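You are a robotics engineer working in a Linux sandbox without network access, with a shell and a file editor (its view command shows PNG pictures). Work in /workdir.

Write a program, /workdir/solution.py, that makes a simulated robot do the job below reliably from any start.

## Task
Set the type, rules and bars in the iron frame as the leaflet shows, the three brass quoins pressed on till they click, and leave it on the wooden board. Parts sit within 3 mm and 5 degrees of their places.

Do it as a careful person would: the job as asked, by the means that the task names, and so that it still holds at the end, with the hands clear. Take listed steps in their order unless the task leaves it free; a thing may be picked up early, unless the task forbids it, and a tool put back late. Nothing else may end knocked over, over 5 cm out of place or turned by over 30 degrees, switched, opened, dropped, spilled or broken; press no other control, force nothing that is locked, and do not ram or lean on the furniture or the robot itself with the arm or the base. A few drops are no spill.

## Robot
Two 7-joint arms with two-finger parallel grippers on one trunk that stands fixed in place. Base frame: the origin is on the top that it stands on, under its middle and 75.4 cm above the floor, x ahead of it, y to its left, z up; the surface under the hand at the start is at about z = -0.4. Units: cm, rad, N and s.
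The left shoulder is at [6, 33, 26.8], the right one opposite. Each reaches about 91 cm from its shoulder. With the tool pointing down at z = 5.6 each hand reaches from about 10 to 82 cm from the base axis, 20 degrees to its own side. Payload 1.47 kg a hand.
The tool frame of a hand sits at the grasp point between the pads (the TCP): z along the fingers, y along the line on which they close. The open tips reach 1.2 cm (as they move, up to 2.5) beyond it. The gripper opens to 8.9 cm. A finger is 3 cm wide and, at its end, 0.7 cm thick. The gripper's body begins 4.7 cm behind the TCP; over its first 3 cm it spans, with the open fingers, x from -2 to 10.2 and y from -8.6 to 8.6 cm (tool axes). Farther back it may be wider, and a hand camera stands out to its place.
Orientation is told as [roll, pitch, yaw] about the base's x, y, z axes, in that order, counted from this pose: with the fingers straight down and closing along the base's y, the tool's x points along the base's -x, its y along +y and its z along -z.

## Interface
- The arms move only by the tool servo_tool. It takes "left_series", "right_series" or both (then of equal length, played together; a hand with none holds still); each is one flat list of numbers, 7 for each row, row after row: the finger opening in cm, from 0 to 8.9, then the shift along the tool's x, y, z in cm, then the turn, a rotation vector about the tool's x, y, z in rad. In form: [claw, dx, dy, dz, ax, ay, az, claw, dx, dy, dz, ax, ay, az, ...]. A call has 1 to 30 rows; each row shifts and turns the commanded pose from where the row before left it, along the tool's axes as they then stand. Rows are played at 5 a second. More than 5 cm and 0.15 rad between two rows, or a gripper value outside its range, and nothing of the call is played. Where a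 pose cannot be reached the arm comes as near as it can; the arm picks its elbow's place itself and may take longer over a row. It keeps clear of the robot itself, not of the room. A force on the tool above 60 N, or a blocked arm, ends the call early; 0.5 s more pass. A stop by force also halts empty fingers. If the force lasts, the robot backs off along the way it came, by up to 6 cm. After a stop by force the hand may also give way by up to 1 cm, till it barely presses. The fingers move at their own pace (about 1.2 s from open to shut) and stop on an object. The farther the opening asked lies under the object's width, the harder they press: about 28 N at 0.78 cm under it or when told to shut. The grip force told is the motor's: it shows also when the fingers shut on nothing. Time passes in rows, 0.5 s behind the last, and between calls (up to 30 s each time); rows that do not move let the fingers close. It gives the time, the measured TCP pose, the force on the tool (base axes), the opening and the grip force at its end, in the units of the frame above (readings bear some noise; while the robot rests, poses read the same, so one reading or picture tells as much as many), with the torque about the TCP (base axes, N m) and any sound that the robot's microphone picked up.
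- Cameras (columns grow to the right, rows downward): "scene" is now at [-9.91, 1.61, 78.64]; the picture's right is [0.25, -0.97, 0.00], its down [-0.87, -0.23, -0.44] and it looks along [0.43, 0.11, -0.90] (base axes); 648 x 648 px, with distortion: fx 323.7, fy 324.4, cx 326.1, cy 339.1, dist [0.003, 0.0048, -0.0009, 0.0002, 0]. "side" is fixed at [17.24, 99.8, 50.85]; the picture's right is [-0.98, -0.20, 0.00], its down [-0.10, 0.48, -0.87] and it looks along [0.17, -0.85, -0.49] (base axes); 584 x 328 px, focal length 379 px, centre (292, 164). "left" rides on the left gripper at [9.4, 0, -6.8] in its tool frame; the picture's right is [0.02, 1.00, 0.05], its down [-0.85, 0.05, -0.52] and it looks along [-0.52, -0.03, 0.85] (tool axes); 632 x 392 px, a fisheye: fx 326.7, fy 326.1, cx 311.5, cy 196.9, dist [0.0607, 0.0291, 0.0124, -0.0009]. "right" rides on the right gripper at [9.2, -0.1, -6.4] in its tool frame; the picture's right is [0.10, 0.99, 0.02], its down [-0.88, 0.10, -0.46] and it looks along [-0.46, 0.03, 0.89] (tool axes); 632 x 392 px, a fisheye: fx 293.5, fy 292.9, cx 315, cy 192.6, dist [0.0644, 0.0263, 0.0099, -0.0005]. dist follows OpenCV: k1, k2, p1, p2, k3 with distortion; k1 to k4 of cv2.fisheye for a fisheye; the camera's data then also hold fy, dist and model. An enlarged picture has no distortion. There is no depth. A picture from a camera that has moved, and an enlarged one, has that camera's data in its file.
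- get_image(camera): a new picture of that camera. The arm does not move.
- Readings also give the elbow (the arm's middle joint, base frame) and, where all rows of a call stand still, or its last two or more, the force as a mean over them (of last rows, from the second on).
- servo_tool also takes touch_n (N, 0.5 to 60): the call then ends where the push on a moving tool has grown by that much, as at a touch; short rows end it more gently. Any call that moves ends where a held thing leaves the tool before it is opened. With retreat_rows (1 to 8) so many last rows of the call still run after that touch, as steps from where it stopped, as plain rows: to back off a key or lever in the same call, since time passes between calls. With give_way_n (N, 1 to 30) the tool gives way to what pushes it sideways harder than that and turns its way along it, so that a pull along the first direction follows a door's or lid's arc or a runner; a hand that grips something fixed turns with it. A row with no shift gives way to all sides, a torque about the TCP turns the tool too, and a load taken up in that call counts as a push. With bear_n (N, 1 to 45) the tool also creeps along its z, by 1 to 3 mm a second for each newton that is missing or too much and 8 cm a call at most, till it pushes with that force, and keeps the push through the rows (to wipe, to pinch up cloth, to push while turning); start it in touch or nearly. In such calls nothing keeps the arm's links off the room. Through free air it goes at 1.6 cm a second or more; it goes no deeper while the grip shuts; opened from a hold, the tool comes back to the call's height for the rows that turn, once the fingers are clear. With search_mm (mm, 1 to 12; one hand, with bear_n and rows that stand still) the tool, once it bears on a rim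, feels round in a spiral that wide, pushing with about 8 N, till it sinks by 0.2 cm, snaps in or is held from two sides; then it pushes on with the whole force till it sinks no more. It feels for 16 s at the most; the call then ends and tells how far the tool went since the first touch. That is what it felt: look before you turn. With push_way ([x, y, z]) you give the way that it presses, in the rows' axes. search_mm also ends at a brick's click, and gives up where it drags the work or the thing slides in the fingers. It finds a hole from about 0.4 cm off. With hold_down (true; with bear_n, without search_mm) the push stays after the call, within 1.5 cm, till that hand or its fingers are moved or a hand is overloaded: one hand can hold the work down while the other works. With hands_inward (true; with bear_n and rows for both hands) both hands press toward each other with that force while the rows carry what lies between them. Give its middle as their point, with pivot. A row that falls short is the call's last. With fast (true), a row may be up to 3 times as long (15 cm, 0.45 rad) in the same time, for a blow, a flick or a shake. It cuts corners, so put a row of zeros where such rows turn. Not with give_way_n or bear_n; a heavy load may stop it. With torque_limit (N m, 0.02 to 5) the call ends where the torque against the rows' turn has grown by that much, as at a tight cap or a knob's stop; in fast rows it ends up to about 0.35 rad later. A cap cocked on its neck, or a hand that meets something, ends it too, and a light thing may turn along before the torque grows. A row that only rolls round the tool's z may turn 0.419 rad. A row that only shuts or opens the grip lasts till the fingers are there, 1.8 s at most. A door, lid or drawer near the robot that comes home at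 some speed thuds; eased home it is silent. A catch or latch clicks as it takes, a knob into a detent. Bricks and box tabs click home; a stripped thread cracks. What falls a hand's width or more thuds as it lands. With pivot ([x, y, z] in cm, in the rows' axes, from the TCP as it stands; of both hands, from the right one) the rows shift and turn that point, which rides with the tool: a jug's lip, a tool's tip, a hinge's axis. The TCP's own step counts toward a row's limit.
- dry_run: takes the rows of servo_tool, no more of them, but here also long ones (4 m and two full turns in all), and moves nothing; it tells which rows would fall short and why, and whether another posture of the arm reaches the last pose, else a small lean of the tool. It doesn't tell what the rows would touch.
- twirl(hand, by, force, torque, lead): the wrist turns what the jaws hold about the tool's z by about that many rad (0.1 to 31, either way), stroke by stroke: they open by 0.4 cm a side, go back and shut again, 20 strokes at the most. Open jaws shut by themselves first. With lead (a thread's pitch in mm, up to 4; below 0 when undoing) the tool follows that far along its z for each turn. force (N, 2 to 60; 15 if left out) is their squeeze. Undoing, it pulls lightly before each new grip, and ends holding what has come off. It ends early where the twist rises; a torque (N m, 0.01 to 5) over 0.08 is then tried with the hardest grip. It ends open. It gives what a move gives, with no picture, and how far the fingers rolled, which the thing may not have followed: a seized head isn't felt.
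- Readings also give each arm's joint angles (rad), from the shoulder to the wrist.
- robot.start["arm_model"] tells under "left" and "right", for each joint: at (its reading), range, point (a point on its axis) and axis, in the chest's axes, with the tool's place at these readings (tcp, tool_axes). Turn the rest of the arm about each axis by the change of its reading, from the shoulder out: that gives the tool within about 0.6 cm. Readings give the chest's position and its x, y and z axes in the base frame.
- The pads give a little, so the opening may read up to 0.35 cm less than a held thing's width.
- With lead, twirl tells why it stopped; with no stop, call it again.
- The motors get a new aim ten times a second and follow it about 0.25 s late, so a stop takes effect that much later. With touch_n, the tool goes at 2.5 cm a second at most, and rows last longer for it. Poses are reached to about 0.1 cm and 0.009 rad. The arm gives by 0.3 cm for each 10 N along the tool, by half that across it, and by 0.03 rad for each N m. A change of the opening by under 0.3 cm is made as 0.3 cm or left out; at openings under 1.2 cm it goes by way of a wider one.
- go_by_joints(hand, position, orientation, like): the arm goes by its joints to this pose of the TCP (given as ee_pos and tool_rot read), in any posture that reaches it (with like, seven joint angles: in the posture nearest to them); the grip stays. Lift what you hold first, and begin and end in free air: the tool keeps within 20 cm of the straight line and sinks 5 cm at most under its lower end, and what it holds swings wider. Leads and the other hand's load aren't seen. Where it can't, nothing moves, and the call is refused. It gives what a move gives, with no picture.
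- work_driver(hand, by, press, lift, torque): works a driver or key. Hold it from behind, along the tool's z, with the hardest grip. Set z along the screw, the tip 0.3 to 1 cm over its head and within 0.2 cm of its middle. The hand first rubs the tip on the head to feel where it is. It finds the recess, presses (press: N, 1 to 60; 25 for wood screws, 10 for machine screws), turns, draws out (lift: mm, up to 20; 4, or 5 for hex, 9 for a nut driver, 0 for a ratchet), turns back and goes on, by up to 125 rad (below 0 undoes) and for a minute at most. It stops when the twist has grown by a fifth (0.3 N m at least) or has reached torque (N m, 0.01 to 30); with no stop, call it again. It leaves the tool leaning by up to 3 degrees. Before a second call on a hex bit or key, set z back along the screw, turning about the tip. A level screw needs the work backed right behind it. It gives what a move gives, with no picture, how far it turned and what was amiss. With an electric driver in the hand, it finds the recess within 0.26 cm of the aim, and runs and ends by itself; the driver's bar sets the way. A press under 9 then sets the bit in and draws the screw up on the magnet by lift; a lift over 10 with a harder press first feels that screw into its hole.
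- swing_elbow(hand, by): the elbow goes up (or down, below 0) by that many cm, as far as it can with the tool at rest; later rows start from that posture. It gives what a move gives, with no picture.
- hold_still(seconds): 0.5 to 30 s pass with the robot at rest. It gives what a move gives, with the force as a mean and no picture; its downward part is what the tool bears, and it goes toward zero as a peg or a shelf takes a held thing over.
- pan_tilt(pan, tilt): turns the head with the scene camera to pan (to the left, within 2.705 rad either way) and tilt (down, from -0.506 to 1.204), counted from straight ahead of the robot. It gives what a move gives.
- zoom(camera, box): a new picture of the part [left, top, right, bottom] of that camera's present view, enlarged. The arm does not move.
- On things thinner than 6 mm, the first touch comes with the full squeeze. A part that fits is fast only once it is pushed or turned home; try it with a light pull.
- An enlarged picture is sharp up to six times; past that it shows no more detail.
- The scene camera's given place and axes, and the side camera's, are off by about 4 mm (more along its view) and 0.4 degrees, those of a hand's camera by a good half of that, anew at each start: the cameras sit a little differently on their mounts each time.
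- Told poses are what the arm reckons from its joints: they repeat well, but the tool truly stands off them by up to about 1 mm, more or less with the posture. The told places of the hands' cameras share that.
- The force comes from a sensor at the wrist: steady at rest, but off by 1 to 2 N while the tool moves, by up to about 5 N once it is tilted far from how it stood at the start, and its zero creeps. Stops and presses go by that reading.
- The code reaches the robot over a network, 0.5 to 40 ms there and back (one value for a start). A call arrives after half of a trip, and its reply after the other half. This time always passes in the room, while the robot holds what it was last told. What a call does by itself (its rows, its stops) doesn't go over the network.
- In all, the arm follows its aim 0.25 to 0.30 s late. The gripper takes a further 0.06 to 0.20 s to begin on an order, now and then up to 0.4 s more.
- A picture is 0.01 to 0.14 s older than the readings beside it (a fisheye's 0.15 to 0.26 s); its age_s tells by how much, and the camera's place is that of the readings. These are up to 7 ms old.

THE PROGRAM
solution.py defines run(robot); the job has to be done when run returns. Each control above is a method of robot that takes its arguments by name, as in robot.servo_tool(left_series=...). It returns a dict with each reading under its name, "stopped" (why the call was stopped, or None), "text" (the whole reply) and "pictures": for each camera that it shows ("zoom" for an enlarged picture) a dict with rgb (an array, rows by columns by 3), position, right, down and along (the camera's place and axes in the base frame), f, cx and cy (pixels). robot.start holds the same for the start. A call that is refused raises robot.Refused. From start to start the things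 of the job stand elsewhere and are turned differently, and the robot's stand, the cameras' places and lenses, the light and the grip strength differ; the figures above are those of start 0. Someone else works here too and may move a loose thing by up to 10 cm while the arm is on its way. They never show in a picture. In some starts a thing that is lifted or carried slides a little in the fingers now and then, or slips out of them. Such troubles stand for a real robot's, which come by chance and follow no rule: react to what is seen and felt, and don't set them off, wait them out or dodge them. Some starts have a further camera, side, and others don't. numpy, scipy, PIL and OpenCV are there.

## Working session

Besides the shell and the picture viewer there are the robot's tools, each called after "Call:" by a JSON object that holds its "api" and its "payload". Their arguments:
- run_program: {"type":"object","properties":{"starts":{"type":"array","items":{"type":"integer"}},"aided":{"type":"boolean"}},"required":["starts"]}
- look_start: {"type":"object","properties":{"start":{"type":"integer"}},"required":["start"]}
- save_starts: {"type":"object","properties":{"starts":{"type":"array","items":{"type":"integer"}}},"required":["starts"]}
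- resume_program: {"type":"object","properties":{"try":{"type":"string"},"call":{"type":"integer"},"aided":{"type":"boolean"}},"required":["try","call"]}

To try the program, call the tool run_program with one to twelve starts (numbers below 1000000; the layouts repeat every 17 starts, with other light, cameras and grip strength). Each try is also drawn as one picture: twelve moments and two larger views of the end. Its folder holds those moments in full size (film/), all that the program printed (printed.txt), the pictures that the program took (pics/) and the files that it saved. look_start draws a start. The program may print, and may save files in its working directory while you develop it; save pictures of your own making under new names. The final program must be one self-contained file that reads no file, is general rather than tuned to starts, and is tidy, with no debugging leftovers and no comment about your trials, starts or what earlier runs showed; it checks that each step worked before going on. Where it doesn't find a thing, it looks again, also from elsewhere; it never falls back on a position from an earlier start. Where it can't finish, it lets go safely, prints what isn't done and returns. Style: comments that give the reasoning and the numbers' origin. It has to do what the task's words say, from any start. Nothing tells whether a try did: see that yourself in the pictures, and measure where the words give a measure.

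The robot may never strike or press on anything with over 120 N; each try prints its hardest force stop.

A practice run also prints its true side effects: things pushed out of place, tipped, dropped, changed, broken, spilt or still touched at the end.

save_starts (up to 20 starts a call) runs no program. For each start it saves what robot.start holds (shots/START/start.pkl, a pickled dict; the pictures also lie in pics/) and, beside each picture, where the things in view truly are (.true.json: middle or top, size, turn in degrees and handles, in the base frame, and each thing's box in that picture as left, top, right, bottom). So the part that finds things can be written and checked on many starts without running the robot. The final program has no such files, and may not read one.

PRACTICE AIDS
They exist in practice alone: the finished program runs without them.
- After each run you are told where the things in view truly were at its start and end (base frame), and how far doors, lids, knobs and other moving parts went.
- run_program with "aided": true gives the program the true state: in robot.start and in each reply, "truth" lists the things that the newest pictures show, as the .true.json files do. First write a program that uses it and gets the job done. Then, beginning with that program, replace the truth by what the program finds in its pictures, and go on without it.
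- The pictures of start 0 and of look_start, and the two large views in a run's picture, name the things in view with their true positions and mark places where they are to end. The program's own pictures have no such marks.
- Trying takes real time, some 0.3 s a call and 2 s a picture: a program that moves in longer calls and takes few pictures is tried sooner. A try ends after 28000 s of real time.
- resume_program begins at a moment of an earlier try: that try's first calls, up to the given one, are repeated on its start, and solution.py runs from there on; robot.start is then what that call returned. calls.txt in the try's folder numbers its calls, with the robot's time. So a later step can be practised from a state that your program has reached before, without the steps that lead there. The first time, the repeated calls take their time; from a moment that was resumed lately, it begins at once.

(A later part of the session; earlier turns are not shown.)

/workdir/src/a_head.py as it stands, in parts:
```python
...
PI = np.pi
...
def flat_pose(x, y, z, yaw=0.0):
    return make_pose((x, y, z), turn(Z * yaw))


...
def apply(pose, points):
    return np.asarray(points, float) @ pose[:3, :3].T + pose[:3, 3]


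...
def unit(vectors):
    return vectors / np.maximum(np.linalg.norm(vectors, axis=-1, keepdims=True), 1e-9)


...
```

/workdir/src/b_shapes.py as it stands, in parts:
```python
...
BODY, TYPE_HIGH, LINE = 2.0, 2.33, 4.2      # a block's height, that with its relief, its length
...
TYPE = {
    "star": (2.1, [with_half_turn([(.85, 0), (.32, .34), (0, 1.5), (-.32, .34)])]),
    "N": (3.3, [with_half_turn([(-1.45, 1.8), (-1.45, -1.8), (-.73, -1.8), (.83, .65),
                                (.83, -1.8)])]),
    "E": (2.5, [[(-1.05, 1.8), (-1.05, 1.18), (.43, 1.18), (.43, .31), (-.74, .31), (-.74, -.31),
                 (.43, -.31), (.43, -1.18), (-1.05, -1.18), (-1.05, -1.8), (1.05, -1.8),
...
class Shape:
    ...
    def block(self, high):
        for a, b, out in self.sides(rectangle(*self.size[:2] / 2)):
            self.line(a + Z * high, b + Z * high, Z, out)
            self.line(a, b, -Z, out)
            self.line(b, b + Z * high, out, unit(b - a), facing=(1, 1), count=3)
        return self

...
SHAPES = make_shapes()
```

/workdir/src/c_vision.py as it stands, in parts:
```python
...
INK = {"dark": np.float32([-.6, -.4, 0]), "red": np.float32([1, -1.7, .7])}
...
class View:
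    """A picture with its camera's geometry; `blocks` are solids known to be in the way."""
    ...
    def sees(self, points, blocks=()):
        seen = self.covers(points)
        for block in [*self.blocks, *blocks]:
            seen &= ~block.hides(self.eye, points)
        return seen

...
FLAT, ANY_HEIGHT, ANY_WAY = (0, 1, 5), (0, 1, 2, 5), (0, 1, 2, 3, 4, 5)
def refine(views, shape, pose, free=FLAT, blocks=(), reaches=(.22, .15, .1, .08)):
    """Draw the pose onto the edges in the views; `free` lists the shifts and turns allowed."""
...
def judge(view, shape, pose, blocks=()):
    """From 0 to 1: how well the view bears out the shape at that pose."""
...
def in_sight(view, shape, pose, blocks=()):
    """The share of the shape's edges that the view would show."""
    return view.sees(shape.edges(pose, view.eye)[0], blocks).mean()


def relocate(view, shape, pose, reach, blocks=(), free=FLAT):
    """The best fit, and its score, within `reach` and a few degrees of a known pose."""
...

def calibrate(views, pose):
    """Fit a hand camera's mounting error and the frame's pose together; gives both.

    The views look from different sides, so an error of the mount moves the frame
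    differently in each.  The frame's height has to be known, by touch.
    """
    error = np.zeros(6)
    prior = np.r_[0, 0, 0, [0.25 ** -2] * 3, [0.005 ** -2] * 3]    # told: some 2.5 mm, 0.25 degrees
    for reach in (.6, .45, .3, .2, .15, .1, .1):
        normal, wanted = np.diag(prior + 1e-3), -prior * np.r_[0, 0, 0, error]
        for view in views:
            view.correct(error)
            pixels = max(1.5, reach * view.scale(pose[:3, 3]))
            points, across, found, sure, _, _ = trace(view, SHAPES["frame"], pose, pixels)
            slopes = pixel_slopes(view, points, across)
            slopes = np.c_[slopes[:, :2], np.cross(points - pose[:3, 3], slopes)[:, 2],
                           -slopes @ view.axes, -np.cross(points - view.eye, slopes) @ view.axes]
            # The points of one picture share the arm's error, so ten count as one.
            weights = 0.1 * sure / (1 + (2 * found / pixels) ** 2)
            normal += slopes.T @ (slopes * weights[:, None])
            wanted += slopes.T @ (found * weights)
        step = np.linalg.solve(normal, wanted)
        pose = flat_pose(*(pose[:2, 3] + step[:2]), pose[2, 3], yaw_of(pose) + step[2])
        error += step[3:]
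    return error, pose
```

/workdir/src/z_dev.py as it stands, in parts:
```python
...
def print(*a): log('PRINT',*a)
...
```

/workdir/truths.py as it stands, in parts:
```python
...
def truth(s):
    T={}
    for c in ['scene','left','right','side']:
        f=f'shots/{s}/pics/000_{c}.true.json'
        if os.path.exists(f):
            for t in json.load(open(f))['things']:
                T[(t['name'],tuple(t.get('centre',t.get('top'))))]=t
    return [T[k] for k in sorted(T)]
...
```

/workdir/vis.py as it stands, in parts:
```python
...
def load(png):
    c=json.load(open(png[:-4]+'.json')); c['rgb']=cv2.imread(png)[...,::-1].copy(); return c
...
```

```bash
cd /workdir && cat src/e_bench.py src/z_dev.py; cat /tmp/exp.py
```

```text
# ---------------------------------------------------------------- what lies where

class Trouble(Exception):
    """A step did not work; the message says what was seen or felt."""


class Part:
    """A part, with its pose in the base frame or, once it is set, in the frame's axes."""

    def __init__(self, kind, pose):
        self.kind, self.shape, self.pose = kind, SHAPES[kind], pose

    def box(self, grow=0.0):
        return self.shape.box(self.pose, grow)


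def leaflet():
    """The parts at their places in the frame, in the order of the leaflet's steps 2 to 10."""
    places, down = [], 0.0

    def put(kind, right, down, yaw=0.0):
        places.append(Part(kind, flat_pose(CORNER[0] + right, CORNER[1] - down, BED, yaw)))

    for line in ("rule", "star,N,E,P,O,star", "rule", "O,I,D,U,T,S", "rule"):
        right = 0.0
        for kind in line.split(","):
            width, depth, _ = SHAPES[kind].size
            put(kind, right + width / 2, down + depth / 2)
            right += width
        down += depth
    half = SHAPES["long bar"].size[1] / 2
    put("long bar", right / 2, down + half)
    put("short bar", right + half, down / 2, PI / 2)
    return places + [Part("quoin", flat_pose(x, y, BED)) for x, y in PINS]


PLACES = leaflet()


class Bench:
    """Keeps track of the frame, the loose parts and the parts that are set."""

    def __init__(self, robot):
        self.robot = robot
        self.arms = [Arm(robot, name) for name in SHOULDERS]
        self.frame, self.board = None, None
        self.level = 0.5        # the board's top, good to 1 cm until it has been felt
        self.loose, self.set = [], []

    # -- solids

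    def frame_boxes(self):
        x, y, top = np.array(FRAME_SIZE) * (0.5, 0.5, 1)
        walls = [Box(self.frame, (s * x, s * y, 0), (s * a, s * b, top))
                 for a, b in ((-x, y - WALL), (x - WALL, -y)) for s in (-1, 1)]
        return walls + [Box(self.frame, (a - PIN_RADIUS, b - PIN_RADIUS, 0),
                            (a + PIN_RADIUS, b + PIN_RADIUS, BED + PIN_HIGH)) for a, b in PINS]

    def solids(self, but=None, near=None, within=12.0, grow=0.0):
        """The frame and all parts except `but`; with `near`, only those around that point."""
        boxes = [part.box(grow) for part in self.loose if part is not but]
        boxes += [part.shape.box(self.frame @ part.pose, grow) for part in self.set if part is not but]
        boxes += self.frame_boxes()
        if near is None:
            return boxes
        point = Box(make_pose(near), (0, 0, 0), (0, 0, 0))
        return [box for box in boxes if box.gap(point) < within]

    def in_the_way(self, part, pose=None):
        """What may hide some of a part from a camera."""
        box = part.shape.box(part.pose if pose is None else pose)
        return [other for other in self.solids(part, grow=-0.12) if other.gap(box) < 3]

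    def fixtures(self):
        """The leaflet, which leans back behind the board, and the foot of the head's pole."""
        return [Box(self.board @ make_pose((0, 16.5, 0), turn(-X * 0.25)), (-27, 0, -2), (27, 9, 32)),
                Box(np.eye(4), (-7, -5.5, -2), (5.5, 5.5, 9)), Box(np.eye(4), (-9, -3, 7), (7, 3, 30))]

    def nearest_arm(self, point):
        return min(self.arms, key=lambda arm: np.linalg.norm(point[:2] - arm.shoulder))

    def make_way(self, arm):
        for other in self.arms:
            if other is not arm:
                other.park()

    # -- searching

    def lookouts(self):
        """Ever more views of the table, each with the spots in it that are worth searching."""
        for arm in self.arms:
            arm.park(0.15)      # turned farther out, a shoulder would hide the board from the head
        self.robot.pan_tilt(pan=0.0, tilt=1.15)
        head = View(self.robot.get_image(camera="scene")["pictures"]["scene"])
        for middle in (0, 38, -38):
            # Enlarged to 56 cm a side, a picture has about ten pixels to the cm.
            corners = head.project(np.array([(x, middle + y, 2) for x in (-3, 53) for y in (-27, 27)]))
            box = np.clip([corners.min(0), corners.max(0)], 0, head.log.shape[1::-1])
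            picture = self.robot.zoom(camera="scene", box=box.ravel().tolist())["pictures"]["zoom"]
            yield View(picture), [(x, middle + y) for x in (12, 38) for y in (-11, 11)], 13
        # The arms' bases hide what lies behind them, so the hands look back from outside.
        for bearing in (0.45, -0.35, 1.2, -1.1):
            for arm in self.arms:
                out = turn(Z * arm.side * bearing) @ X
                self.make_way(arm)
                arm.travel(make_pose((*(arm.shoulder + 27 * out[:2]), 26),
                                     tool_axes(arm.side * bearing + PI)), 20, WIDE)
                rows, columns = arm.lens["rgb"].shape[:2]
                view = arm.look([0.2 * columns, 0.0, 0.8 * columns, 0.6 * rows])
                yield view, [arm.shoulder + (far * out + aside * np.cross(Z, out))[:2]
                             for far in (13, 30) for aside in (-9, 9)], 11

    def missing(self):
        kinds = [place.kind for place in PLACES]
        for part in self.loose + self.set:
            kinds.remove(part.kind)
        return kinds

    def discover(self, view, spots, reach):
        """Search a view for upright parts that are not accounted for."""
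        found = []
        for spot in spots:
            plans = {}
            for kind in sorted(set(self.missing())):
                for pose in guesses(view, SHAPES[kind], (*spot, self.level), reach, plans, most=6):
                    part = Part(kind, pose)
                    if self.has_room(part):
                        blocks = self.in_the_way(part)
                        part.pose = refine([view], part.shape, pose, FLAT, blocks)
                        found.append((judge(view, part.shape, part.pose, blocks), part))
        # A bar fits on a rule, and the short bar on the long one: the richer shape goes first.
        found.sort(key=lambda f: -f[0] - 0.12 * bool(f[1].shape.ink) - 0.015 * f[1].shape.size[0])
        for score, part in found:
            if score > SURE and part.kind in self.missing() and self.has_room(part):
                self.loose.append(part)

    def has_room(self, part):
        """Whether a part could lie there; what shows behind the board is print on the leaflet."""
        x, y, _ = apply(inverse(self.board), part.box().middle)
        return (y < 16 or abs(x) > 27) and least_gap([part.box()], self.solids(part)) > -0.55

    def survey(self, views=None):
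        for view, spots, reach in views or self.lookouts():
            self.discover(view, spots, reach)
            if not self.missing():
                break

    def find_frame(self, views):
        """Go through the views till one shows the frame; gives those that were used up."""
        shape, used = SHAPES["frame"], []
        for view, spots, reach in views:
            used.append((view, spots, reach))
            starts = [pose @ flat_pose(0, 0, 0, yaw) for spot in spots for yaw in (0, PI)
                      for pose in guesses(view, shape, (*spot, self.level), reach, {}, most=1)]
            fits = [refine([view], shape, start) for start in starts]
            scores = [judge(view, shape, fit) for fit in fits]
            if max(scores, default=0) > SURE:
                self.frame = fits[np.argmax(scores)]
                return used
        raise Trouble("the iron frame is nowhere to be seen")

    def follow_frame(self, arm, view):
        """Measure the frame anew in a hand's view; False if it is not where it was."""
        pose = shifted(self.frame, Z * (arm.level - self.frame[2, 3]))
        blocks = [part.shape.box(self.frame @ part.pose, 0.1) for part in self.set]
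        blocks += [part.box(0.1) for part in self.loose if part.box().gap(SHAPES["frame"].box(pose)) < 3]
        pose, score = relocate(view, SHAPES["frame"], pose, 1.5, blocks)
        if score > LIKELY:
            self.frame = pose
        return score > LIKELY

    # -- getting ready

    def calibrate_arm(self, arm):
        """Feel the frame's floor, then look at the frame from four sides to true the camera."""
        shape = SHAPES["frame"]

        def look_from(quarter, height, aside):
            axes = tool_axes(yaw_of(self.frame) + PI / 2 + arm.side * quarter * PI / 2)
            arm.travel(make_pose(self.frame[:3, 3] + axes @ (2.5, aside, -height), axes), 10, WIDE)
            return arm.look()

        self.make_way(arm)
        views = [look_from(0.4, 17, 0)]
        pose, score = relocate(views[0], shape, self.frame, 4, free=ANY_HEIGHT)
        if score < LIKELY:
            raise Trouble("the frame is not where it was seen")
        self.frame = pose
        floor = make_pose(apply(pose, (0, 0, BED + tip_reach(2))), arm.aim[:3, :3])
        arm.move(shifted(floor, Z * 3), claw=2, step=2.5)
        if arm.move(shifted(floor, Z), shifted(floor, -Z), step=(0.45, 0.12), touch_n=3):
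            raise Trouble("the frame's floor was not felt")
        level = arm.pose[2, 3] - tip_reach(2) - BED
        arm.move(shifted(floor, Z * 5))
        if abs(level - pose[2, 3]) > 1:
            raise Trouble("the frame's floor is not at the height at which it was seen")
        self.level = arm.level = self.frame[2, 3] = level
        views += [look_from(*stand) for stand in ((1, 12, 4), (2, 9, -4), (2, 16, 5), (3, 12, 3))]
        if min(in_sight(view, shape, self.frame) for view in views) < 0.2:
            raise Trouble("the hand cannot look at the frame from all sides")
        arm.camera_error, self.frame = calibrate(views, self.frame)
        if min(judge(view, shape, self.frame) for view in views) < LIKELY:
            arm.camera_error = np.zeros(6)
            raise Trouble("the views of the frame do not agree")

    def get_ready(self):
        views = self.lookouts()
        used = self.find_frame(views)
        # The frame is laid out 2 cm short of the middle of the 82 x 30 cm board.
        self.board = self.frame @ flat_pose(0, 2, 0)
        self.survey(itertools.chain(used, views))
        for arm in self.arms:
            for tries_left in (2, 1, 0):
                try:
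                    self.calibrate_arm(arm)
                    break
                except Trouble:
                    if not tries_left:
                        raise
                    self.find_frame(self.lookouts())




# ======== development logging (not part of the final program)
import time as _t, builtins as _b, pickle as _p, traceback as _tb
_N=[0]
def log(*a):
    with open('log.txt','a') as f: _b.print(*a,file=f)
def print(*a): log('PRINT',*a)
def P(p):
    if p is None: return None
    return '(%.2f %.2f %.2f y%.1f t%.0f)'%(*p[:3,3],np.degrees(yaw_of(p)),np.degrees(np.arccos(np.clip(p[2,2],-1,1))))
def _name(shape): return [k for k,v in SHAPES.items() if v is shape][0]
class Spy:
    def __init__(s,r): s._r=r; s.start=r.start; s.Refused=r.Refused
    def __getattr__(s,n):
        f=getattr(s._r,n)
        def g(**k):
            _N[0]+=1
            try: r=f(**k)
            except s._r.Refused as e: log('#%d'%_N[0],n,'REFUSED',e); raise
            hs=[h for h in('left','right') if h+'_series' in k or k.get('hand')==h]
            ex=[l[:170] for l in r['text'].split('\n') if not l.startswith(('left_','right_','chest','head','clock','left joints','right joints'))]
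            o={a:b for a,b in k.items() if 'series' not in a and a!='box'}
            if hs and n!='dry_run':
                for h in hs: log('#%d'%_N[0],r['clock'],h[0].upper(),r[h+'_ee_pos'],np.degrees(r[h+'_tool_rot']).round().astype(int).tolist(),'F',r[h+'_wrist_force'],'w',r[h+'_grip_width'],r[h+'_gripper_force'],'J',np.round(r[h+'_joint angles'],1)[[0,2,6]].tolist(),o or '',ex or '')
            else: log('#%d'%_N[0],n,o or '',ex if n=='dry_run' else '')
            for pic in r.get('pictures',{}).values(): pic['call']=_N[0]
            return r
        return g
def _wrap(owner,name,say):
    f=owner[name] if isinstance(owner,dict) else getattr(owner,name)
    def g(*a,**k):
        t=_t.process_time(); r=f(*a,**k); m=say(r,*a,**k)
        if m: log('   ',name,m,'%.1fs'%(_t.process_time()-t))
        return r
    if isinstance(owner,dict): owner[name]=g
    else: setattr(owner,name,g)
def _rel(r,view,shape,pose,*a,**k):
    with open('fits.pkl','ab') as f: _p.dump((view.picture.get('call'),view.eye,view.axes,_name(shape),pose,r[0],r[1]),f)
    return '%s %s %.2f d%.2f'%(_name(shape),P(r[0]),r[1],np.linalg.norm((r[0]-pose)[:3,3]))
_wrap(globals(),'relocate',_rel)
_wrap(globals(),'calibrate',lambda r,views,p:'%s %s %s %s'%(r[0][:3].round(2),np.degrees(r[0][3:]).round(2),P(r[1]),[('%.2f'%judge(v,SHAPES['frame'],r[1]),(refine([v],SHAPES['frame'],r[1],ANY_HEIGHT)-r[1])[:3,3].round(2).tolist()) for v in views]))
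_wrap(Bench,'discover',lambda r,s,*a:'missing %s'%s.missing())
_wrap(Bench,'survey',lambda r,s,*a:' '.join(p.kind+P(p.pose) for p in s.loose))
_run=run
def run(robot):
    t=_t.time()
    try: _run(Spy(robot))
    except Exception: log(_tb.format_exc()); _b.print('CRASH',_tb.format_exc()[-400:])
    log('real',round(_t.time()-t),'cpu',round(_t.process_time()))
def run(robot):
    b=Bench(robot); b.get_ready(); a=b.arms[1]
    for q,offs in ((1,(.45,.6,.75,.9,1.05,1.2,1.35)),(0,(1.3,1.4,1.5,1.6,1.7))):
        ax=tool_axes(yaw_of(b.frame)+PI/2-q*PI/2)
        for o in offs:
            g=make_pose(apply(b.frame,(0,CORNER[1]-o,BED+tip_reach(0))),ax)
            a.travel(shifted(g,Z*1.9),0,0); a.move(shifted(g,-Z*.3),step=.15,touch_n=2)
            l=apply(inverse(b.frame),a.pose[:3,3]); log('PROFILE',q,round(CORNER[1]-l[1],2),'tip below wall top',round(2-(l[2]-tip_reach(0)),2))
            a.move(shifted(g,Z*2))
        a.travel(shifted(g,Z*8),0,WIDE); b.follow_frame(a,a.look())
    g=make_pose(apply(b.frame,(0,CORNER[1]-2.2,BED+.5+tip_reach(0))),ax); a.travel(g,0,0)
    for i in range(12): a.move(shifted(g,b.frame[:3,1]*(.3+.1*i)),rest=2)
    a.travel(shifted(g,Z*8),0,WIDE); b.follow_frame(a,a.look())
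```

View /workdir/start0/pics/000_scene.png

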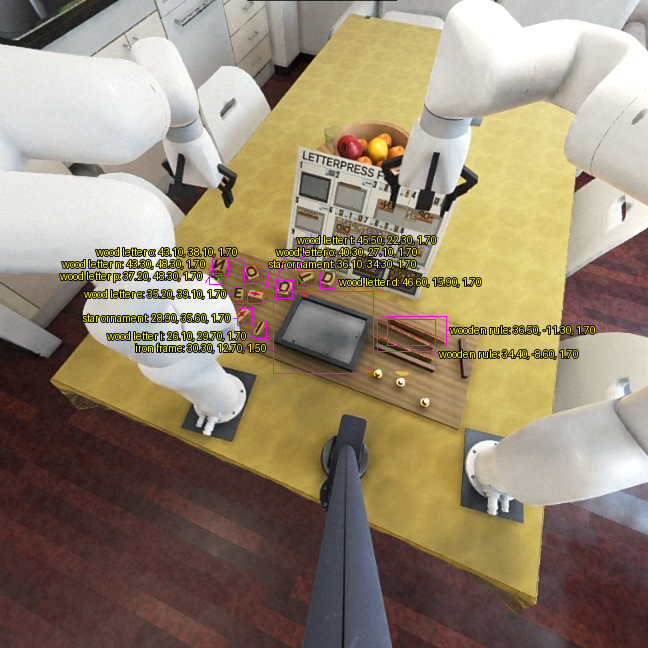

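```bash
cd /workdir && cat vis.py mont.py truths.py t1.py; ls runs/007_start8 runs/007_start8/pics v | head -120; head -60 runs/007_start8/log.txt
```

```text
import glob,json,pickle,time
for f in ('a_head','b_shapes','c_vision'): exec(open(f'/workdir/src/{f}.py').read())
def load(png):
    c=json.load(open(png[:-4]+'.json')); c['rgb']=cv2.imread(png)[...,::-1].copy(); return c
def draw(view,items,k=1,crop=None):
    im=cv2.resize(np.ascontiguousarray(view.picture['rgb']),None,fx=k,fy=k,interpolation=cv2.INTER_CUBIC)
    for it in items:
        sh=SHAPES[it[0]] if isinstance(it[0],str) else it[0]
        P,_,m=sh.edges(it[1],view.eye); s=view.sees(P)
        for q,mm in zip(((view.project(P)+.5)*k-.5)[s],m[s]): cv2.circle(im,tuple(np.rint(q*8).astype(int)),6 if k>1 else 2,(0,255,255) if mm else (0,255,0),-1,cv2.LINE_AA,3)
        if len(it)>2: cv2.putText(im,f'{it[0][:2]}{it[2]:.2f}',tuple(np.clip(view.project(it[1][:3,3])*k+(-20,28),-999,9999).astype(int)),0,.42,(0,0,255),1)
    return im
import sys
from PIL import Image
def mont(files,out,cols,scale=1):
    ims=[Image.open(f).convert('RGB') if isinstance(f,str) else Image.fromarray(f) for f in files]
    w=max(i.width for i in ims);h=max(i.height for i in ims)
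    rows=(len(ims)+cols-1)//cols
    W=Image.new('RGB',(w*cols,h*rows))
    for k,i in enumerate(ims): W.paste(i,(w*(k%cols),h*(k//cols)))
    if scale!=1: W=W.resize((int(W.width*scale),int(W.height*scale)),Image.LANCZOS)
    W.save(out)
if __name__=='__main__':
    mont(sys.argv[4:],sys.argv[1],int(sys.argv[2]),float(sys.argv[3]))
import json,os,numpy as np
def truth(s):
    T={}
    for c in ['scene','left','right','side']:
        f=f'shots/{s}/pics/000_{c}.true.json'
        if os.path.exists(f):
            for t in json.load(open(f))['things']:
                T[(t['name'],tuple(t.get('centre',t.get('top'))))]=t
    return [T[k] for k in sorted(T)]
if __name__=='__main__':
    S=sorted((int(s) for s in os.listdir('shots')),key=lambda s:(s%17,s))
    sizes=set()
    for s in S:
        T=truth(s); fr=T[0]; b=[t for t in T if 'top' in t][0]
        for t in T: sizes.add((t['name'],tuple(t['size']),t.get('tilt')))
        off=[(t['name'][-2:],t['centre'][:2],t['yaw'],round(float(np.hypot(t['centre'][0]-6,t['centre'][1]-33)),1)) for t in T if 'centre' in t and t['foot_top_z'][0]<fr['foot_top_z'][0]-.3]
        print(s%17,s,len(T),fr['centre'],fr['yaw'],os.path.exists(f'shots/{s}/pics/000_side.png'),off)
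    for x in sorted(sizes,key=str):print(x)
from vis import *
from truths import truth
import sys
rows=[]
def nm(t): return {'star ornament':'star','wooden rule':'rule','iron frame':'frame'}.get(t['name'],t['name'][-1].upper())
for s in (0,1,2,4,5,7,8,10,12,16):
    T=[t for t in truth(s) if 'centre' in t]; t0=time.time(); C=[]
    for f,y0 in zip((6,7,8),(38,0,-38)):
        v=View(load(f'runs/006_start{s}/pics/00{f}_zoom.png'))
        for x in (12,38):
            for y in (y0-11,y0+11):
                plans={}
                for k,sh in SHAPES.items():
                    for g in guesses(v,sh,(x,y,.4),13,plans,most=6 if k in('rule','quoin') else 3):
                        p=refine([v],sh,g); a,b=face_colours(v,sh,p,())
                        C.append((judge(v,sh,p),k,p,a,b))
    C.sort(key=lambda c:-c[0]); keep=[]
    for c in C:
        if all(SHAPES[c[1]].box(c[2]).gap(SHAPES[d[1]].box(d[2]))>-.4 for d in keep): keep.append(c)
    o=[]
    for c in keep:
        ok=[t for t in T if nm(t)==c[1] and np.hypot(*(c[2][:2,3]-t['centre'][:2]))<2.2 and abs(wrap(yaw_of(c[2])-np.radians(t['yaw']),SHAPES[c[1]].period))<.07]
        if c[0]>.4: o.append(f"{c[1][:2]}{'' if ok else '?'}{c[0]*100:.0f}")
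        rows.append((s,bool(ok),*c))
    print(s,round(time.time()-t0),len(C),' '.join(o),flush=True)
pickle.dump(rows,open('cands.pkl','wb'))
runs/007_start8:
calls.txt
film
film.png
fits.pkl
log.txt
pics
printed.txt
solution.py

runs/007_start8/pics:
000_left.json
000_left.png
000_right.json
000_right.png
000_scene.json
000_scene.png
000_side.json
000_side.png
009_scene.json
009_scene.png
010_zoom.json
010_zoom.png
011_zoom.json
011_zoom.png
013_zoom.json
013_zoom.png
018_zoom.json
018_zoom.png
021_left.json
021_left.png
027_left.json
027_left.png
030_left.json
030_left.png
032_left.json
032_left.png
035_left.json
035_left.png
040_right.json
040_right.png
046_right.json
046_right.png
049_right.json
049_right.png
051_right.json
051_right.png
054_right.json
054_right.png
082_right.json
082_right.png
102_right.json
102_right.png
119_right.json
119_right.png

v:
a.png
b.png
scenes0.png
scenes12.png
scenes6.png
#1 dry_run  ['every row is in reach']
#2 6.6 L [38.03, 38.75, 26.7] [0, 0, 122] F [0.1, -0.3, 0.0] w 8.88 0.1 J [-0.2, 0.0, -1.2]  
#3 8.1 L [37.65, 37.81, 26.12] [0, 0, 99] F [0.2, 0.0, 0.0] w 8.88 0.1 J [-0.2, 0.0, -1.6]  
#4 dry_run  ['every row is in reach']
#5 12.0 R [37.61, -37.74, 26.06] [0, 0, -98] F [0.2, 0.1, 0.2] w 8.88 0.2 J [0.2, -0.3, -1.4]  
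#6 pan_tilt {'pan': 0.0, 'tilt': 1.15} 
#7 get_image {'camera': 'scene'} 
#8 zoom {'camera': 'scene'} 
    discover missing ['star', 'N', 'E', 'P', 'star', 'O', 'I', 'D', 'U', 'T', 'S'] 4.0s
#9 zoom {'camera': 'scene'} 
    discover missing ['E', 'star'] 2.7s
#10 zoom {'camera': 'scene'} 
    discover missing ['E', 'star'] 0.5s
#11 dry_run  ['every row is in reach']
#12 31.5 R [30.47, -53.63, 26.08] [0, 0, -130] F [0.3, 0.1, -0.1] w 8.88 0.1 J [-0.1, -0.5, -1.3]  
#13 35.4 L [30.3, 44.74, 26.12] [0, 0, -154] F [0.1, 0.1, 0.2] w 8.88 0.1 J [-0.7, 0.2, -0.1]  
#14 zoom {'camera': 'left'} 
    discover missing [] 0.4s
    survey rule(24.17 -10.05 0.50 y76.4 t0) rule(35.78 4.90 0.50 y78.9 t0) rule(28.89 -11.73 0.50 y81.2 t0) O(41.34 19.12 0.50 y126.8 t0) short bar(25.51 -22.73 0.50 y160.1 t0) long bar(20.88 -8.99 0.50 y81.4 t0) quoin(13.68 -8.30 0.50 y0.0 t0) quoin(12.37 -13.85 0.50 y0.0 t0) quoin(15.04 -2.80 0.50 y0.0 t0) O(30.86 26.65 0.50 y76.6 t0) T(40.36 35.00 0.50 y-120.0 t0) S(35.26 38.01 0.50 y77.5 t0) star(32.42 33.56 0.50 y79.5 t0) I(23.12 28.54 0.50 y76.5 t0) P(41.15 28.11 0.50 y70.8 t0) U(44.13 41.31 0.50 y-16.6 t0) N(25.26 44.80 0.50 y165.6 t0) D(34.02 45.90 0.50 y169.1 t0) star(23.53 35.03 0.50 y94.4 t0) E(14.38 42.50 0.50 y157.6 t0) 7.7s
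#15 41.6 L [23.51, 10.83, 17.53] [0, 0, 22] F [0.3, -0.1, 0.1] w 8.88 0.0 J [0.6, 0.3, -2.0]  
#16 get_image {'camera': 'left'} 
    relocate frame (25.74 11.59 0.75 y-103.8 t0) 0.63 d0.34 0.1s
#17 43.2 L [25.77, 11.66, 6.68] [0, 0, 22] F [0.2, -0.3, -0.1] w 2.04 0.1 J [0.5, 0.3, -2.1]  
#18 46.8 L [25.81, 11.57, 3.78] [0, 0, 22] F [0.1, -0.1, 0.6] w 2.04 0.1 J [0.5, 0.3, -2.0] {'touch_n': 3} ["stopped in row 16 (left hand): the force on the tool changed by as much as was asked; the commanded pose now lies on the row's line, as far along as the tool got"]
#19 47.8 L [25.65, 11.66, 8.75] [0, 0, 22] F [0.0, 0.0, -0.1] w 2.04 0.1 J [0.5, 0.3, -2.1]  
#20 50.7 L [21.25, 10.08, 12.77] [0, 0, 76] F [0.3, 0.0, 0.0] w 8.88 0.1 J [0.5, 0.5, -1.1]  
#21 get_image {'camera': 'left'} 
#22 54.2 L [29.12, 14.86, 9.84] [0, 0, 166] F [0.2, -0.1, 0.1] w 8.88 0.0 J [-0.0, 0.8, 0.1]  
#23 get_image {'camera': 'left'} 
#24 56.0 L [26.98, 6.14, 16.77] [0, 0, 166] F [0.1, -0.2, -0.1] w 8.88 0.0 J [0.0, 0.9, 0.3]  
#25 get_image {'camera': 'left'} 
#26 59.3 L [29.29, 13.26, 12.91] [0, 0, -104] F [0.2, -0.1, 0.0] w 8.88 0.0 J [-0.3, 1.0, 1.4]  
#27 get_image {'camera': 'left'} 
    calibrate [-0.05 -0.16 -0.04] [-0.19 -0.09  0.09] (25.63 11.30 0.78 y-103.9 t0) [('0.76', [-0.01, -0.01, 0.01]), ('0.75', [0.0, 0.02, 0.04]), ('0.82', [-0.0, 0.0, 0.0]), ('0.71', [-0.04, -0.03, -0.1]), ('0.76', [-0.02, -0.01, -0.04])] 0.1s
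#28 dry_run  ['every row is in reach']
#29 64.2 L [30.3, 53.57, 26.07] [0, 0, 131] F [0.1, -0.2, 0.0] w 8.88 0.1 J [-0.4, -0.2, -1.4]  
#30 69.5 R [24.23, 13.25, 17.91] [0, 0, -50] F [0.0, -0.3, -0.2] w 8.88 0.1 J [0.8, 0.4, -1.0]  
#31 get_image {'camera': 'right'} 
    relocate frame (25.59 11.47 1.11 y-103.9 t0) 0.70 d0.38 0.1s
#32 71.1 R [25.84, 11.47, 7.14] [0, 0, -50] F [-0.1, 0.1, -0.2] w 2.0 0.0 J [0.8, 0.4, -1.0]  
#33 75.7 R [25.71, 11.51, 3.75] [0, 0, -50] F [-0.5, 0.2, 0.6] w 2.0 0.5 J [0.8, 0.3, -1.0] {'touch_n': 3} ["stopped in row 20 (right hand): the force on the tool changed by as much as was asked; the commanded pose now lies on the row's line, as far along as the tool got"]
#34 76.6 R [25.58, 11.47, 9.04] [0, -1, -50] F [-0.1, 0.0, -0.5] w 2.0 0.1 J [0.8, 0.4, -1.0]  
#35 79.5 R [30.09, 12.9, 12.79] [0, 0, -104] F [0.1, 0.0, -0.4] w 8.84 0.0 J [0.8, 0.3, -0.2]  
#36 get_image {'camera': 'right'} 
#37 83.0 R [29.01, 14.77, 9.81] [0, 0, 166] F [0.2, -0.2, -0.2] w 8.84 0.1 J [1.1, 0.1, 1.4]  
#38 get_image {'camera': 'right'} 
#39 84.8 R [26.79, 5.99, 16.78] [0, 0, 166] F [0.3, 0.2, -0.2] w 8.84 0.0 J [1.0, 0.1, 1.3]  
#40 get_image {'camera': 'right'} 
#41 88.1 R [22.09, 9.83, 12.82] [0, 0, 76] F [0.1, 0.2, 0.0] w 8.84 0.1 J [1.1, 0.1, 3.0]  
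#42 get_image {'camera': 'right'} 
    calibrate [-0.17  0.    0.43] [ 0.08  0.04 -0.05] (25.57 11.33 0.75 y-103.9 t0) [('0.66', [0.02, -0.04, -0.02]), ('0.73', [-0.0, 0.03, 0.02]), ('0.71', [-0.01, -0.02, 0.0]), ('0.73', [-0.03, 0.02, -0.08]), ('0.71', [-0.02, -0.01, 0.07])] 0.1s
#43 94.0 R [31.99, 9.76, 5.65] [0, 0, -104] F [0.0, 0.1, -0.2] w 0.0 21.6 J [0.7, 0.3, -0.2]  
#44 95.6 R [32.0, 9.76, 5.16] [0, 0, -104] F [-0.1, 0.1, 0.4] w 0.0 21.5 J [0.7, 0.3, -0.2] {'touch_n': 2} ["stopped in row 6 (right hand): the force on the tool changed by as much as was asked; the commanded pose now lies on the row's line, as far along as the tool got"]
PROFILE 1 0.44 tip below wall top 0.02
#45 96.3 R [31.98, 9.78, 5.7] [0, 0, -104] F [-0.1, 0.1, -0.1] w 0.0 22.2 J [0.7, 0.3, -0.2]  
#46 97.4 R [31.79, 9.71, 5.59] [0, 0, -104] F [0.1, 0.2, 0.0] w 0.0 21.5 J [0.7, 0.3, -0.2]  
#47 99.9 R [31.73, 9.79, 4.4] [0, 0, -104] F [-0.4, 0.3, 0.4] w 0.0 21.5 J [0.7, 0.3, -0.2] {'touch_n': 2} ["stopped in row 10 (right hand): the force on the tool changed by as much as was asked; the commanded pose now lies on the row's line, as far along as the tool got"]
PROFILE 1 0.7 tip below wall top 0.78
#48 100.6 R [31.92, 9.71, 5.67] [0, 0, -104] F [-0.1, 0.0, -0.1] w 0.0 21.6 J [0.7, 0.3, -0.2]  
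#49 101.7 R [31.8, 9.85, 5.57] [0, 0, -104] F [0.0, -0.2, -0.3] w 0.0 21.8 J [0.7, 0.3, -0.2]  
```

```bash
cd /workdir && ls runs/002_start14/pics runs/004_start14/pics runs/005_start3/pics pics | grep -v json | tr '\n' ' '; python3 mont.py v/a.png 2 1 runs/007_start8/pics/027_left.png runs/007_start8/pics/030_left.png runs/007_start8/pics/046_right.png runs/007_start8/pics/082_right.png
```

```text
pics:  runs/002_start14/pics: 000_left.png 000_right.png 000_scene.png 000_side.png 004_scene.png 005_zoom.png 006_zoom.png 007_zoom.png 008_zoom.png 009_zoom.png 010_zoom.png 011_zoom.png 012_zoom.png  runs/004_start14/pics: 000_left.png 000_right.png 000_scene.png 000_side.png 005_zoom.png 007_zoom.png 009_zoom.png 010_zoom.png 013_zoom.png 014_zoom.png 018_right.png 019_zoom.png 020_zoom.png 051_right.png  runs/005_start3/pics: 000_left.png 000_right.png 000_scene.png 000_side.png 006_left.png 009_left.png 013_left.png 016_left.png 020_left.png 023_left.png 030_zoom.png 033_zoom.png 037_zoom.png 040_zoom.png 043_zoom.png 047_zoom.png 050_zoom.png 054_zoom.png 057_zoom.png 061_zoom.png 066_zoom.png 069_zoom.png 073_zoom.png 076_zoom.png 080_zoom.png 083_zoom.png 087_zoom.png 
```

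View /workdir/v/a.png

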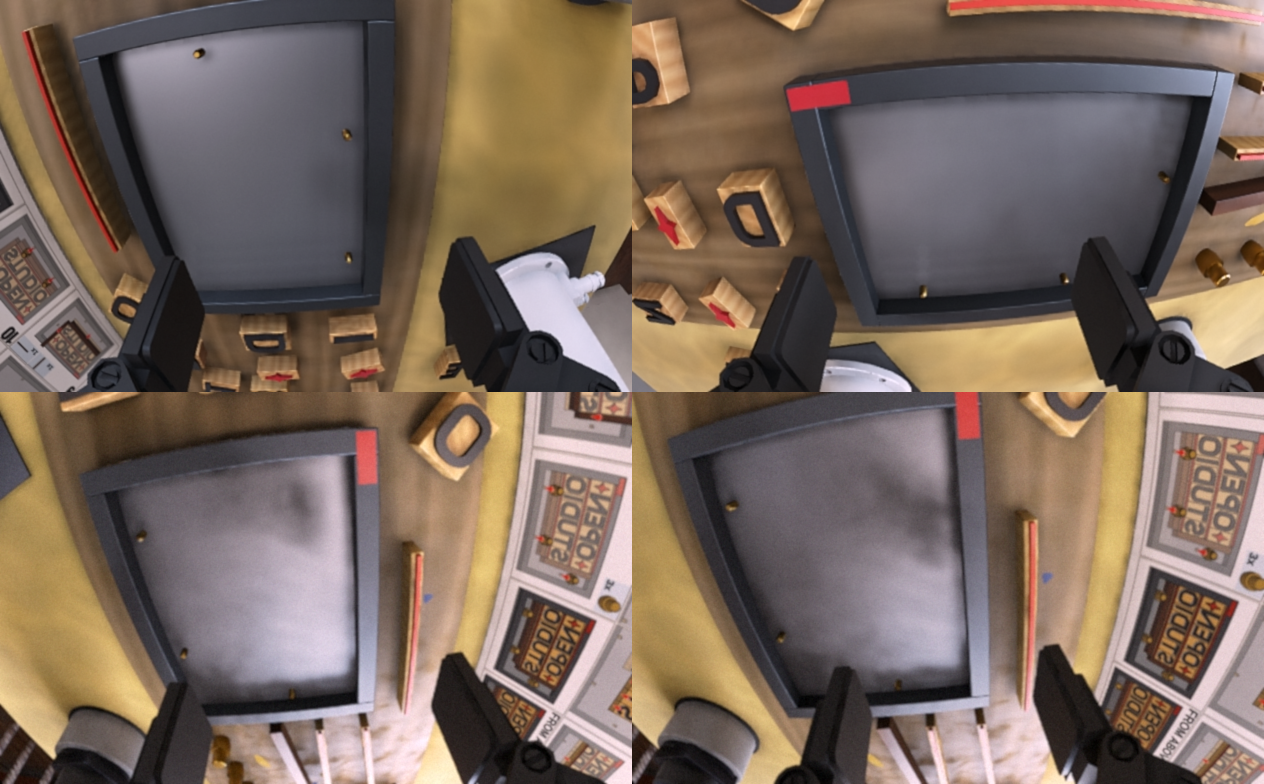

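```bash
cd /workdir && python3 mont.py v/a.png 3 0.66 runs/004_start14/pics/0{05,07,09,10,13,14}_zoom.png
```

```text
(no output)
```

View /workdir/v/a.png

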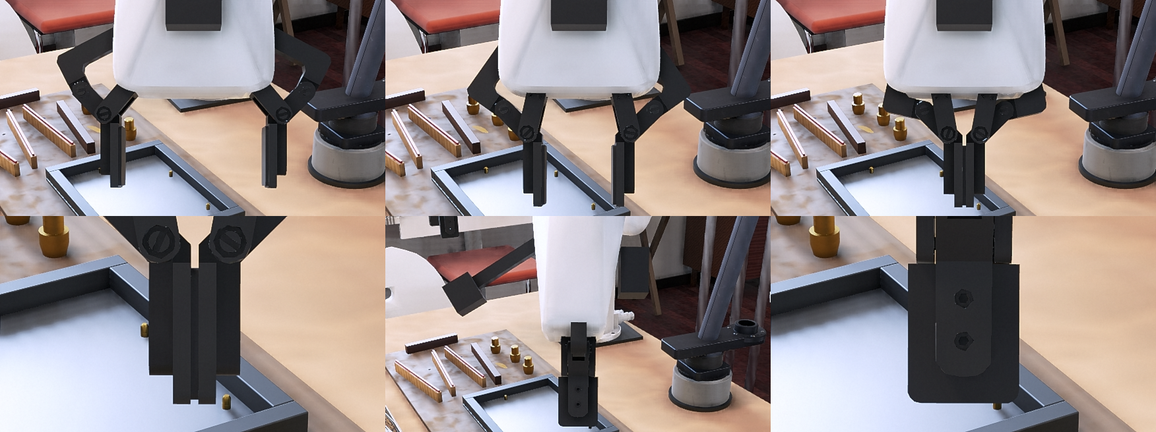

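```bash
cd /workdir && python3 mont.py v/a.png 4 0.62 runs/002_start14/pics/0{05,06,07,08,09,10,11,12}_zoom.png
```

```text
(no output)
```

View /workdir/v/a.png

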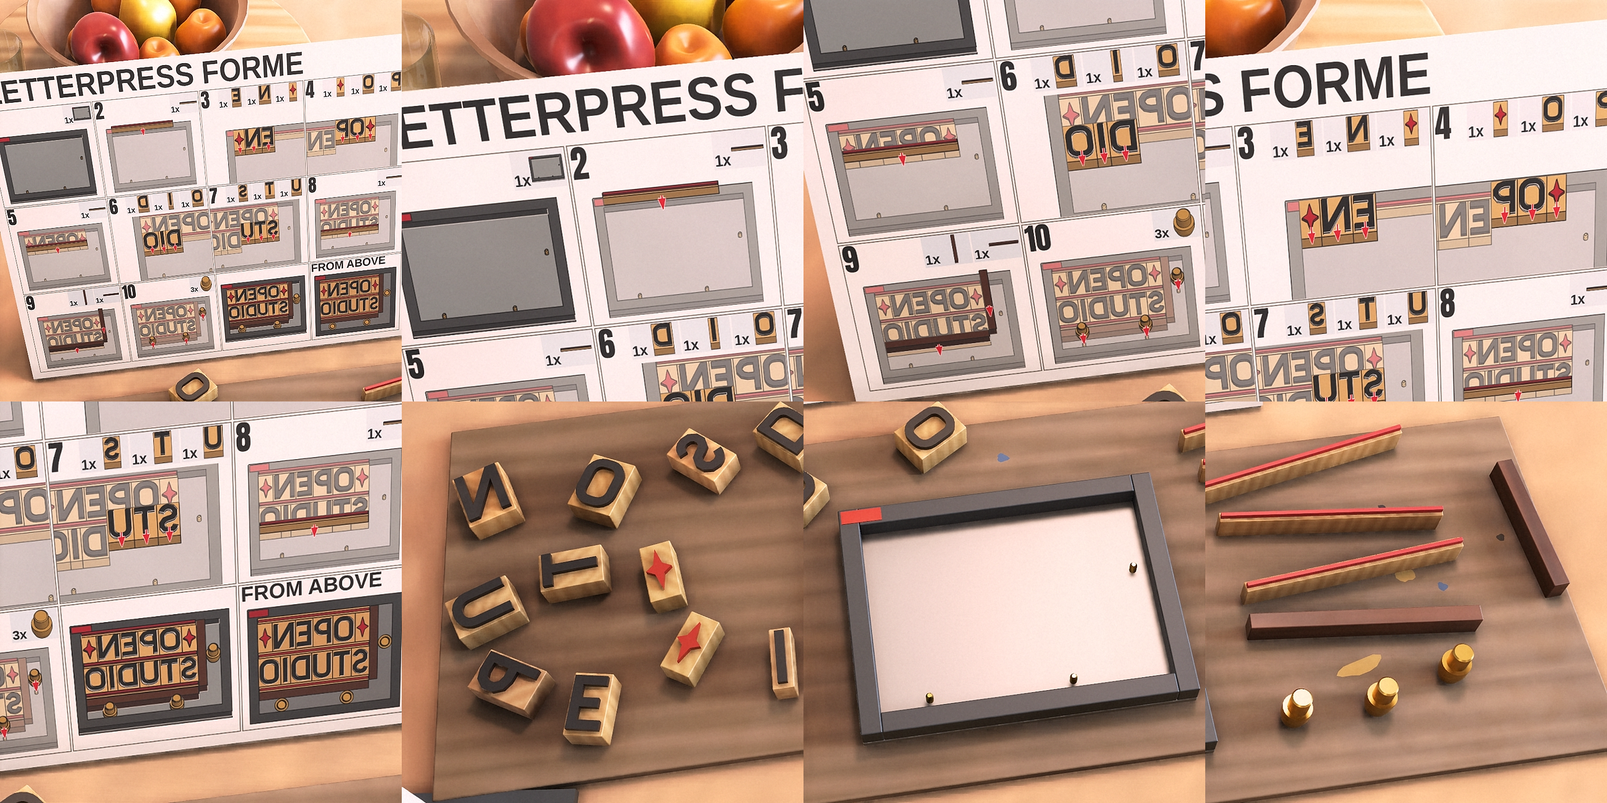

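```bash
cd /workdir && python3 - <<'E'
import re
s=open('src/c_vision.py').read()
s=s.replace('''def calibrate(views, pose):''','''def likeness(view, kind, pose, blocks):
    """The correlation between a letter's inked area and the colours on the block's top."""
    width, outlines = TYPE[kind]
    spots = list(itertools.product(np.linspace(-.47, .47, 20) * width, np.linspace(-2, 2, 28)))
    inked = sum(np.array([cv2.pointPolygonTest(np.float32(outline), spot, False) > 0
                          for spot in spots]) for outline in outlines) % 2
    points = apply(pose, np.c_[spots, np.full(len(spots), (BODY + TYPE_HIGH) / 2)])
    seen = view.sees(points, blocks)
    if seen.sum() < 50:
        return 0.0
    colours = view.colours(points[seen]) @ INK[SHAPES[kind].ink]
    return unit(colours - colours.mean()) @ unit(inked[seen] - inked[seen].mean())


def read_letter(view, pose, blocks):
    """Which letter stands there, and which way round: all of them are tried on the block."""
    readings = []
    for kind in TYPE:
        shape = SHAPES[kind]
        for yaw in np.arange(0, shape.period - 1, PI):
            fit = refine([view], shape, pose @ flat_pose(0, 0, 0, yaw), FLAT, blocks)
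            score = judge(view, shape, fit, blocks) + 2 * likeness(view, kind, fit, blocks)
            readings.append((score, kind, fit))
    return max(readings, key=lambda reading: reading[0])[1:]


def calibrate(views, pose):''')
open('src/c_vision.py','w').write(s)
E
cat > t3.py <<'E'
from vis import *
from truths import truth
import sys
def nm(t): return {'star ornament':'star','wooden rule':'rule','iron frame':'frame'}.get(t['name'],t['name'][-1].upper())
def test(s,f):
    v=View(load(f)); o=[]
    for t in truth(s):
        if 'centre' not in t or nm(t) not in TYPE: continue
        k=nm(t); p=flat_pose(*t['centre'][:2],t['foot_top_z'][0],np.radians(t['yaw']))
        if in_sight(v,SHAPES[k],p)<.99: continue
        p,sc=relocate(v,SHAPES[k],p,1.5)
        if sc<.5: continue
        R=[]
        for kind in TYPE:
            sh=SHAPES[kind]
            for yaw in np.arange(0,sh.period-1,PI):
                fit=refine([v],sh,p@flat_pose(0,0,0,yaw)); R.append((kind==k and yaw==0,kind,judge(v,sh,fit),likeness(v,kind,fit,())))
        me=[r for r in R if r[0]][0]; oth=[r for r in R if not r[0]]
        b=max(oth,key=lambda r:r[2]+2*r[3])
        if me[2]+2*me[3]-b[2]-2*b[3]<.3: o.append(f'{k}{me[2]:.2f}/{me[3]:.2f}:{b[1]}{me[2]-b[2]:+.2f}/{me[3]-b[3]:+.2f}')
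    print(s,f[-12:],' '.join(o))
for s in (0,1,2,4,5,7,8,10,12,16): test(s,f'runs/006_start{s}/pics/006_zoom.png')
for f in ('011_zoom','018_zoom','030_left','032_left'): test(8,f'runs/007_start8/pics/{f}.png')
E
time python3 t3.py; python3 truths.py | awk '!s[$1]++' | cut -c1-60 | head -17
```

```text
0 006_zoom.png D0.82/0.81:O+0.11/+0.07 O0.90/0.86:D+0.12/+0.07
1 006_zoom.png O0.82/0.84:D+0.07/+0.08
2 006_zoom.png O0.87/0.83:D+0.10/+0.05 O0.86/0.81:D+0.12/+0.07 T0.86/0.79:I+0.17/+0.02
4 006_zoom.png O0.82/0.87:D+0.10/+0.07
5 006_zoom.png O0.86/0.86:D+0.08/+0.10
7 006_zoom.png D0.86/0.84:O+0.03/+0.05 O0.83/0.83:D+0.11/+0.06
8 006_zoom.png D0.86/0.86:O+0.01/+0.06 O0.50/0.42:D+0.04/+0.01 O0.84/0.84:D+0.09/+0.08
10 006_zoom.png D0.80/0.83:O+0.06/+0.05 O0.77/0.77:D+0.10/+0.06 O0.81/0.84:D+0.11/+0.07
12 006_zoom.png O0.92/0.79:D+0.08/+0.07 T0.92/0.79:I+0.26/+0.01
16 006_zoom.png D0.82/0.83:O+0.02/+0.04 O0.79/0.79:D+0.11/+0.08
8 011_zoom.png D0.88/0.86:O+0.02/+0.06 O0.87/0.84:D+0.12/+0.07 O0.86/0.86:D+0.09/+0.06
8 018_zoom.png D0.64/0.55:O-0.06/+0.02 T0.86/0.64:I+0.23/+0.00
8 030_left.png D0.76/0.74:O+0.07/+0.04
8 032_left.png D0.75/0.81:O+0.04/+0.05
0 0 16 [30.3, 12.7, 1.5] -98.0 True [(' u', [12.0, 41.9], -1
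1 1 16 [27.2, -17.5, 0.9] -91.0 True [(' e', [3.0, 17.1], -1
2 2 16 [30.7, -6.3, 1.8] -77.0 True [('nt', [5.7, 10.1], -86
3 3 16 [27.5, 2.7, 1.8] -86.0 True []
4 4 16 [27.6, -9.5, 1.7] -88.0 True []
5 5 16 [27.6, -7.7, 1.4] -89.0 True []
6 6 16 [25.7, 10.7, 1.6] -105.0 True [(' e', [14.4, 42.6], 0
7 7 16 [28.5, 4.7, 1.2] -91.0 True []
8 8 16 [25.6, 11.4, 1.7] -104.0 True [(' e', [13.8, 42.5], 1
9 9 16 [27.1, 2.2, 1.3] -91.0 True []
10 10 16 [30.5, 4.6, 0.9] -80.0 True []
11 11 16 [27.0, -1.8, 1.2] -93.0 True []
12 12 16 [28.8, -4.5, 1.7] -89.0 True [(' e', [3.2, 22.0], 1
13 13 16 [28.0, -0.6, 0.9] -91.0 True [('nt', [9.8, 22.0], -
14 14 16 [29.8, -1.7, 1.2] -83.0 True []
15 15 16 [30.0, -6.3, 1.5] -93.0 True [(' e', [8.9, 20.3], -
16 16 16 [26.4, 9.2, 1.5] -105.0 True []
real	0m10.772s
user	0m10.758s
sys	0m0.091s
```

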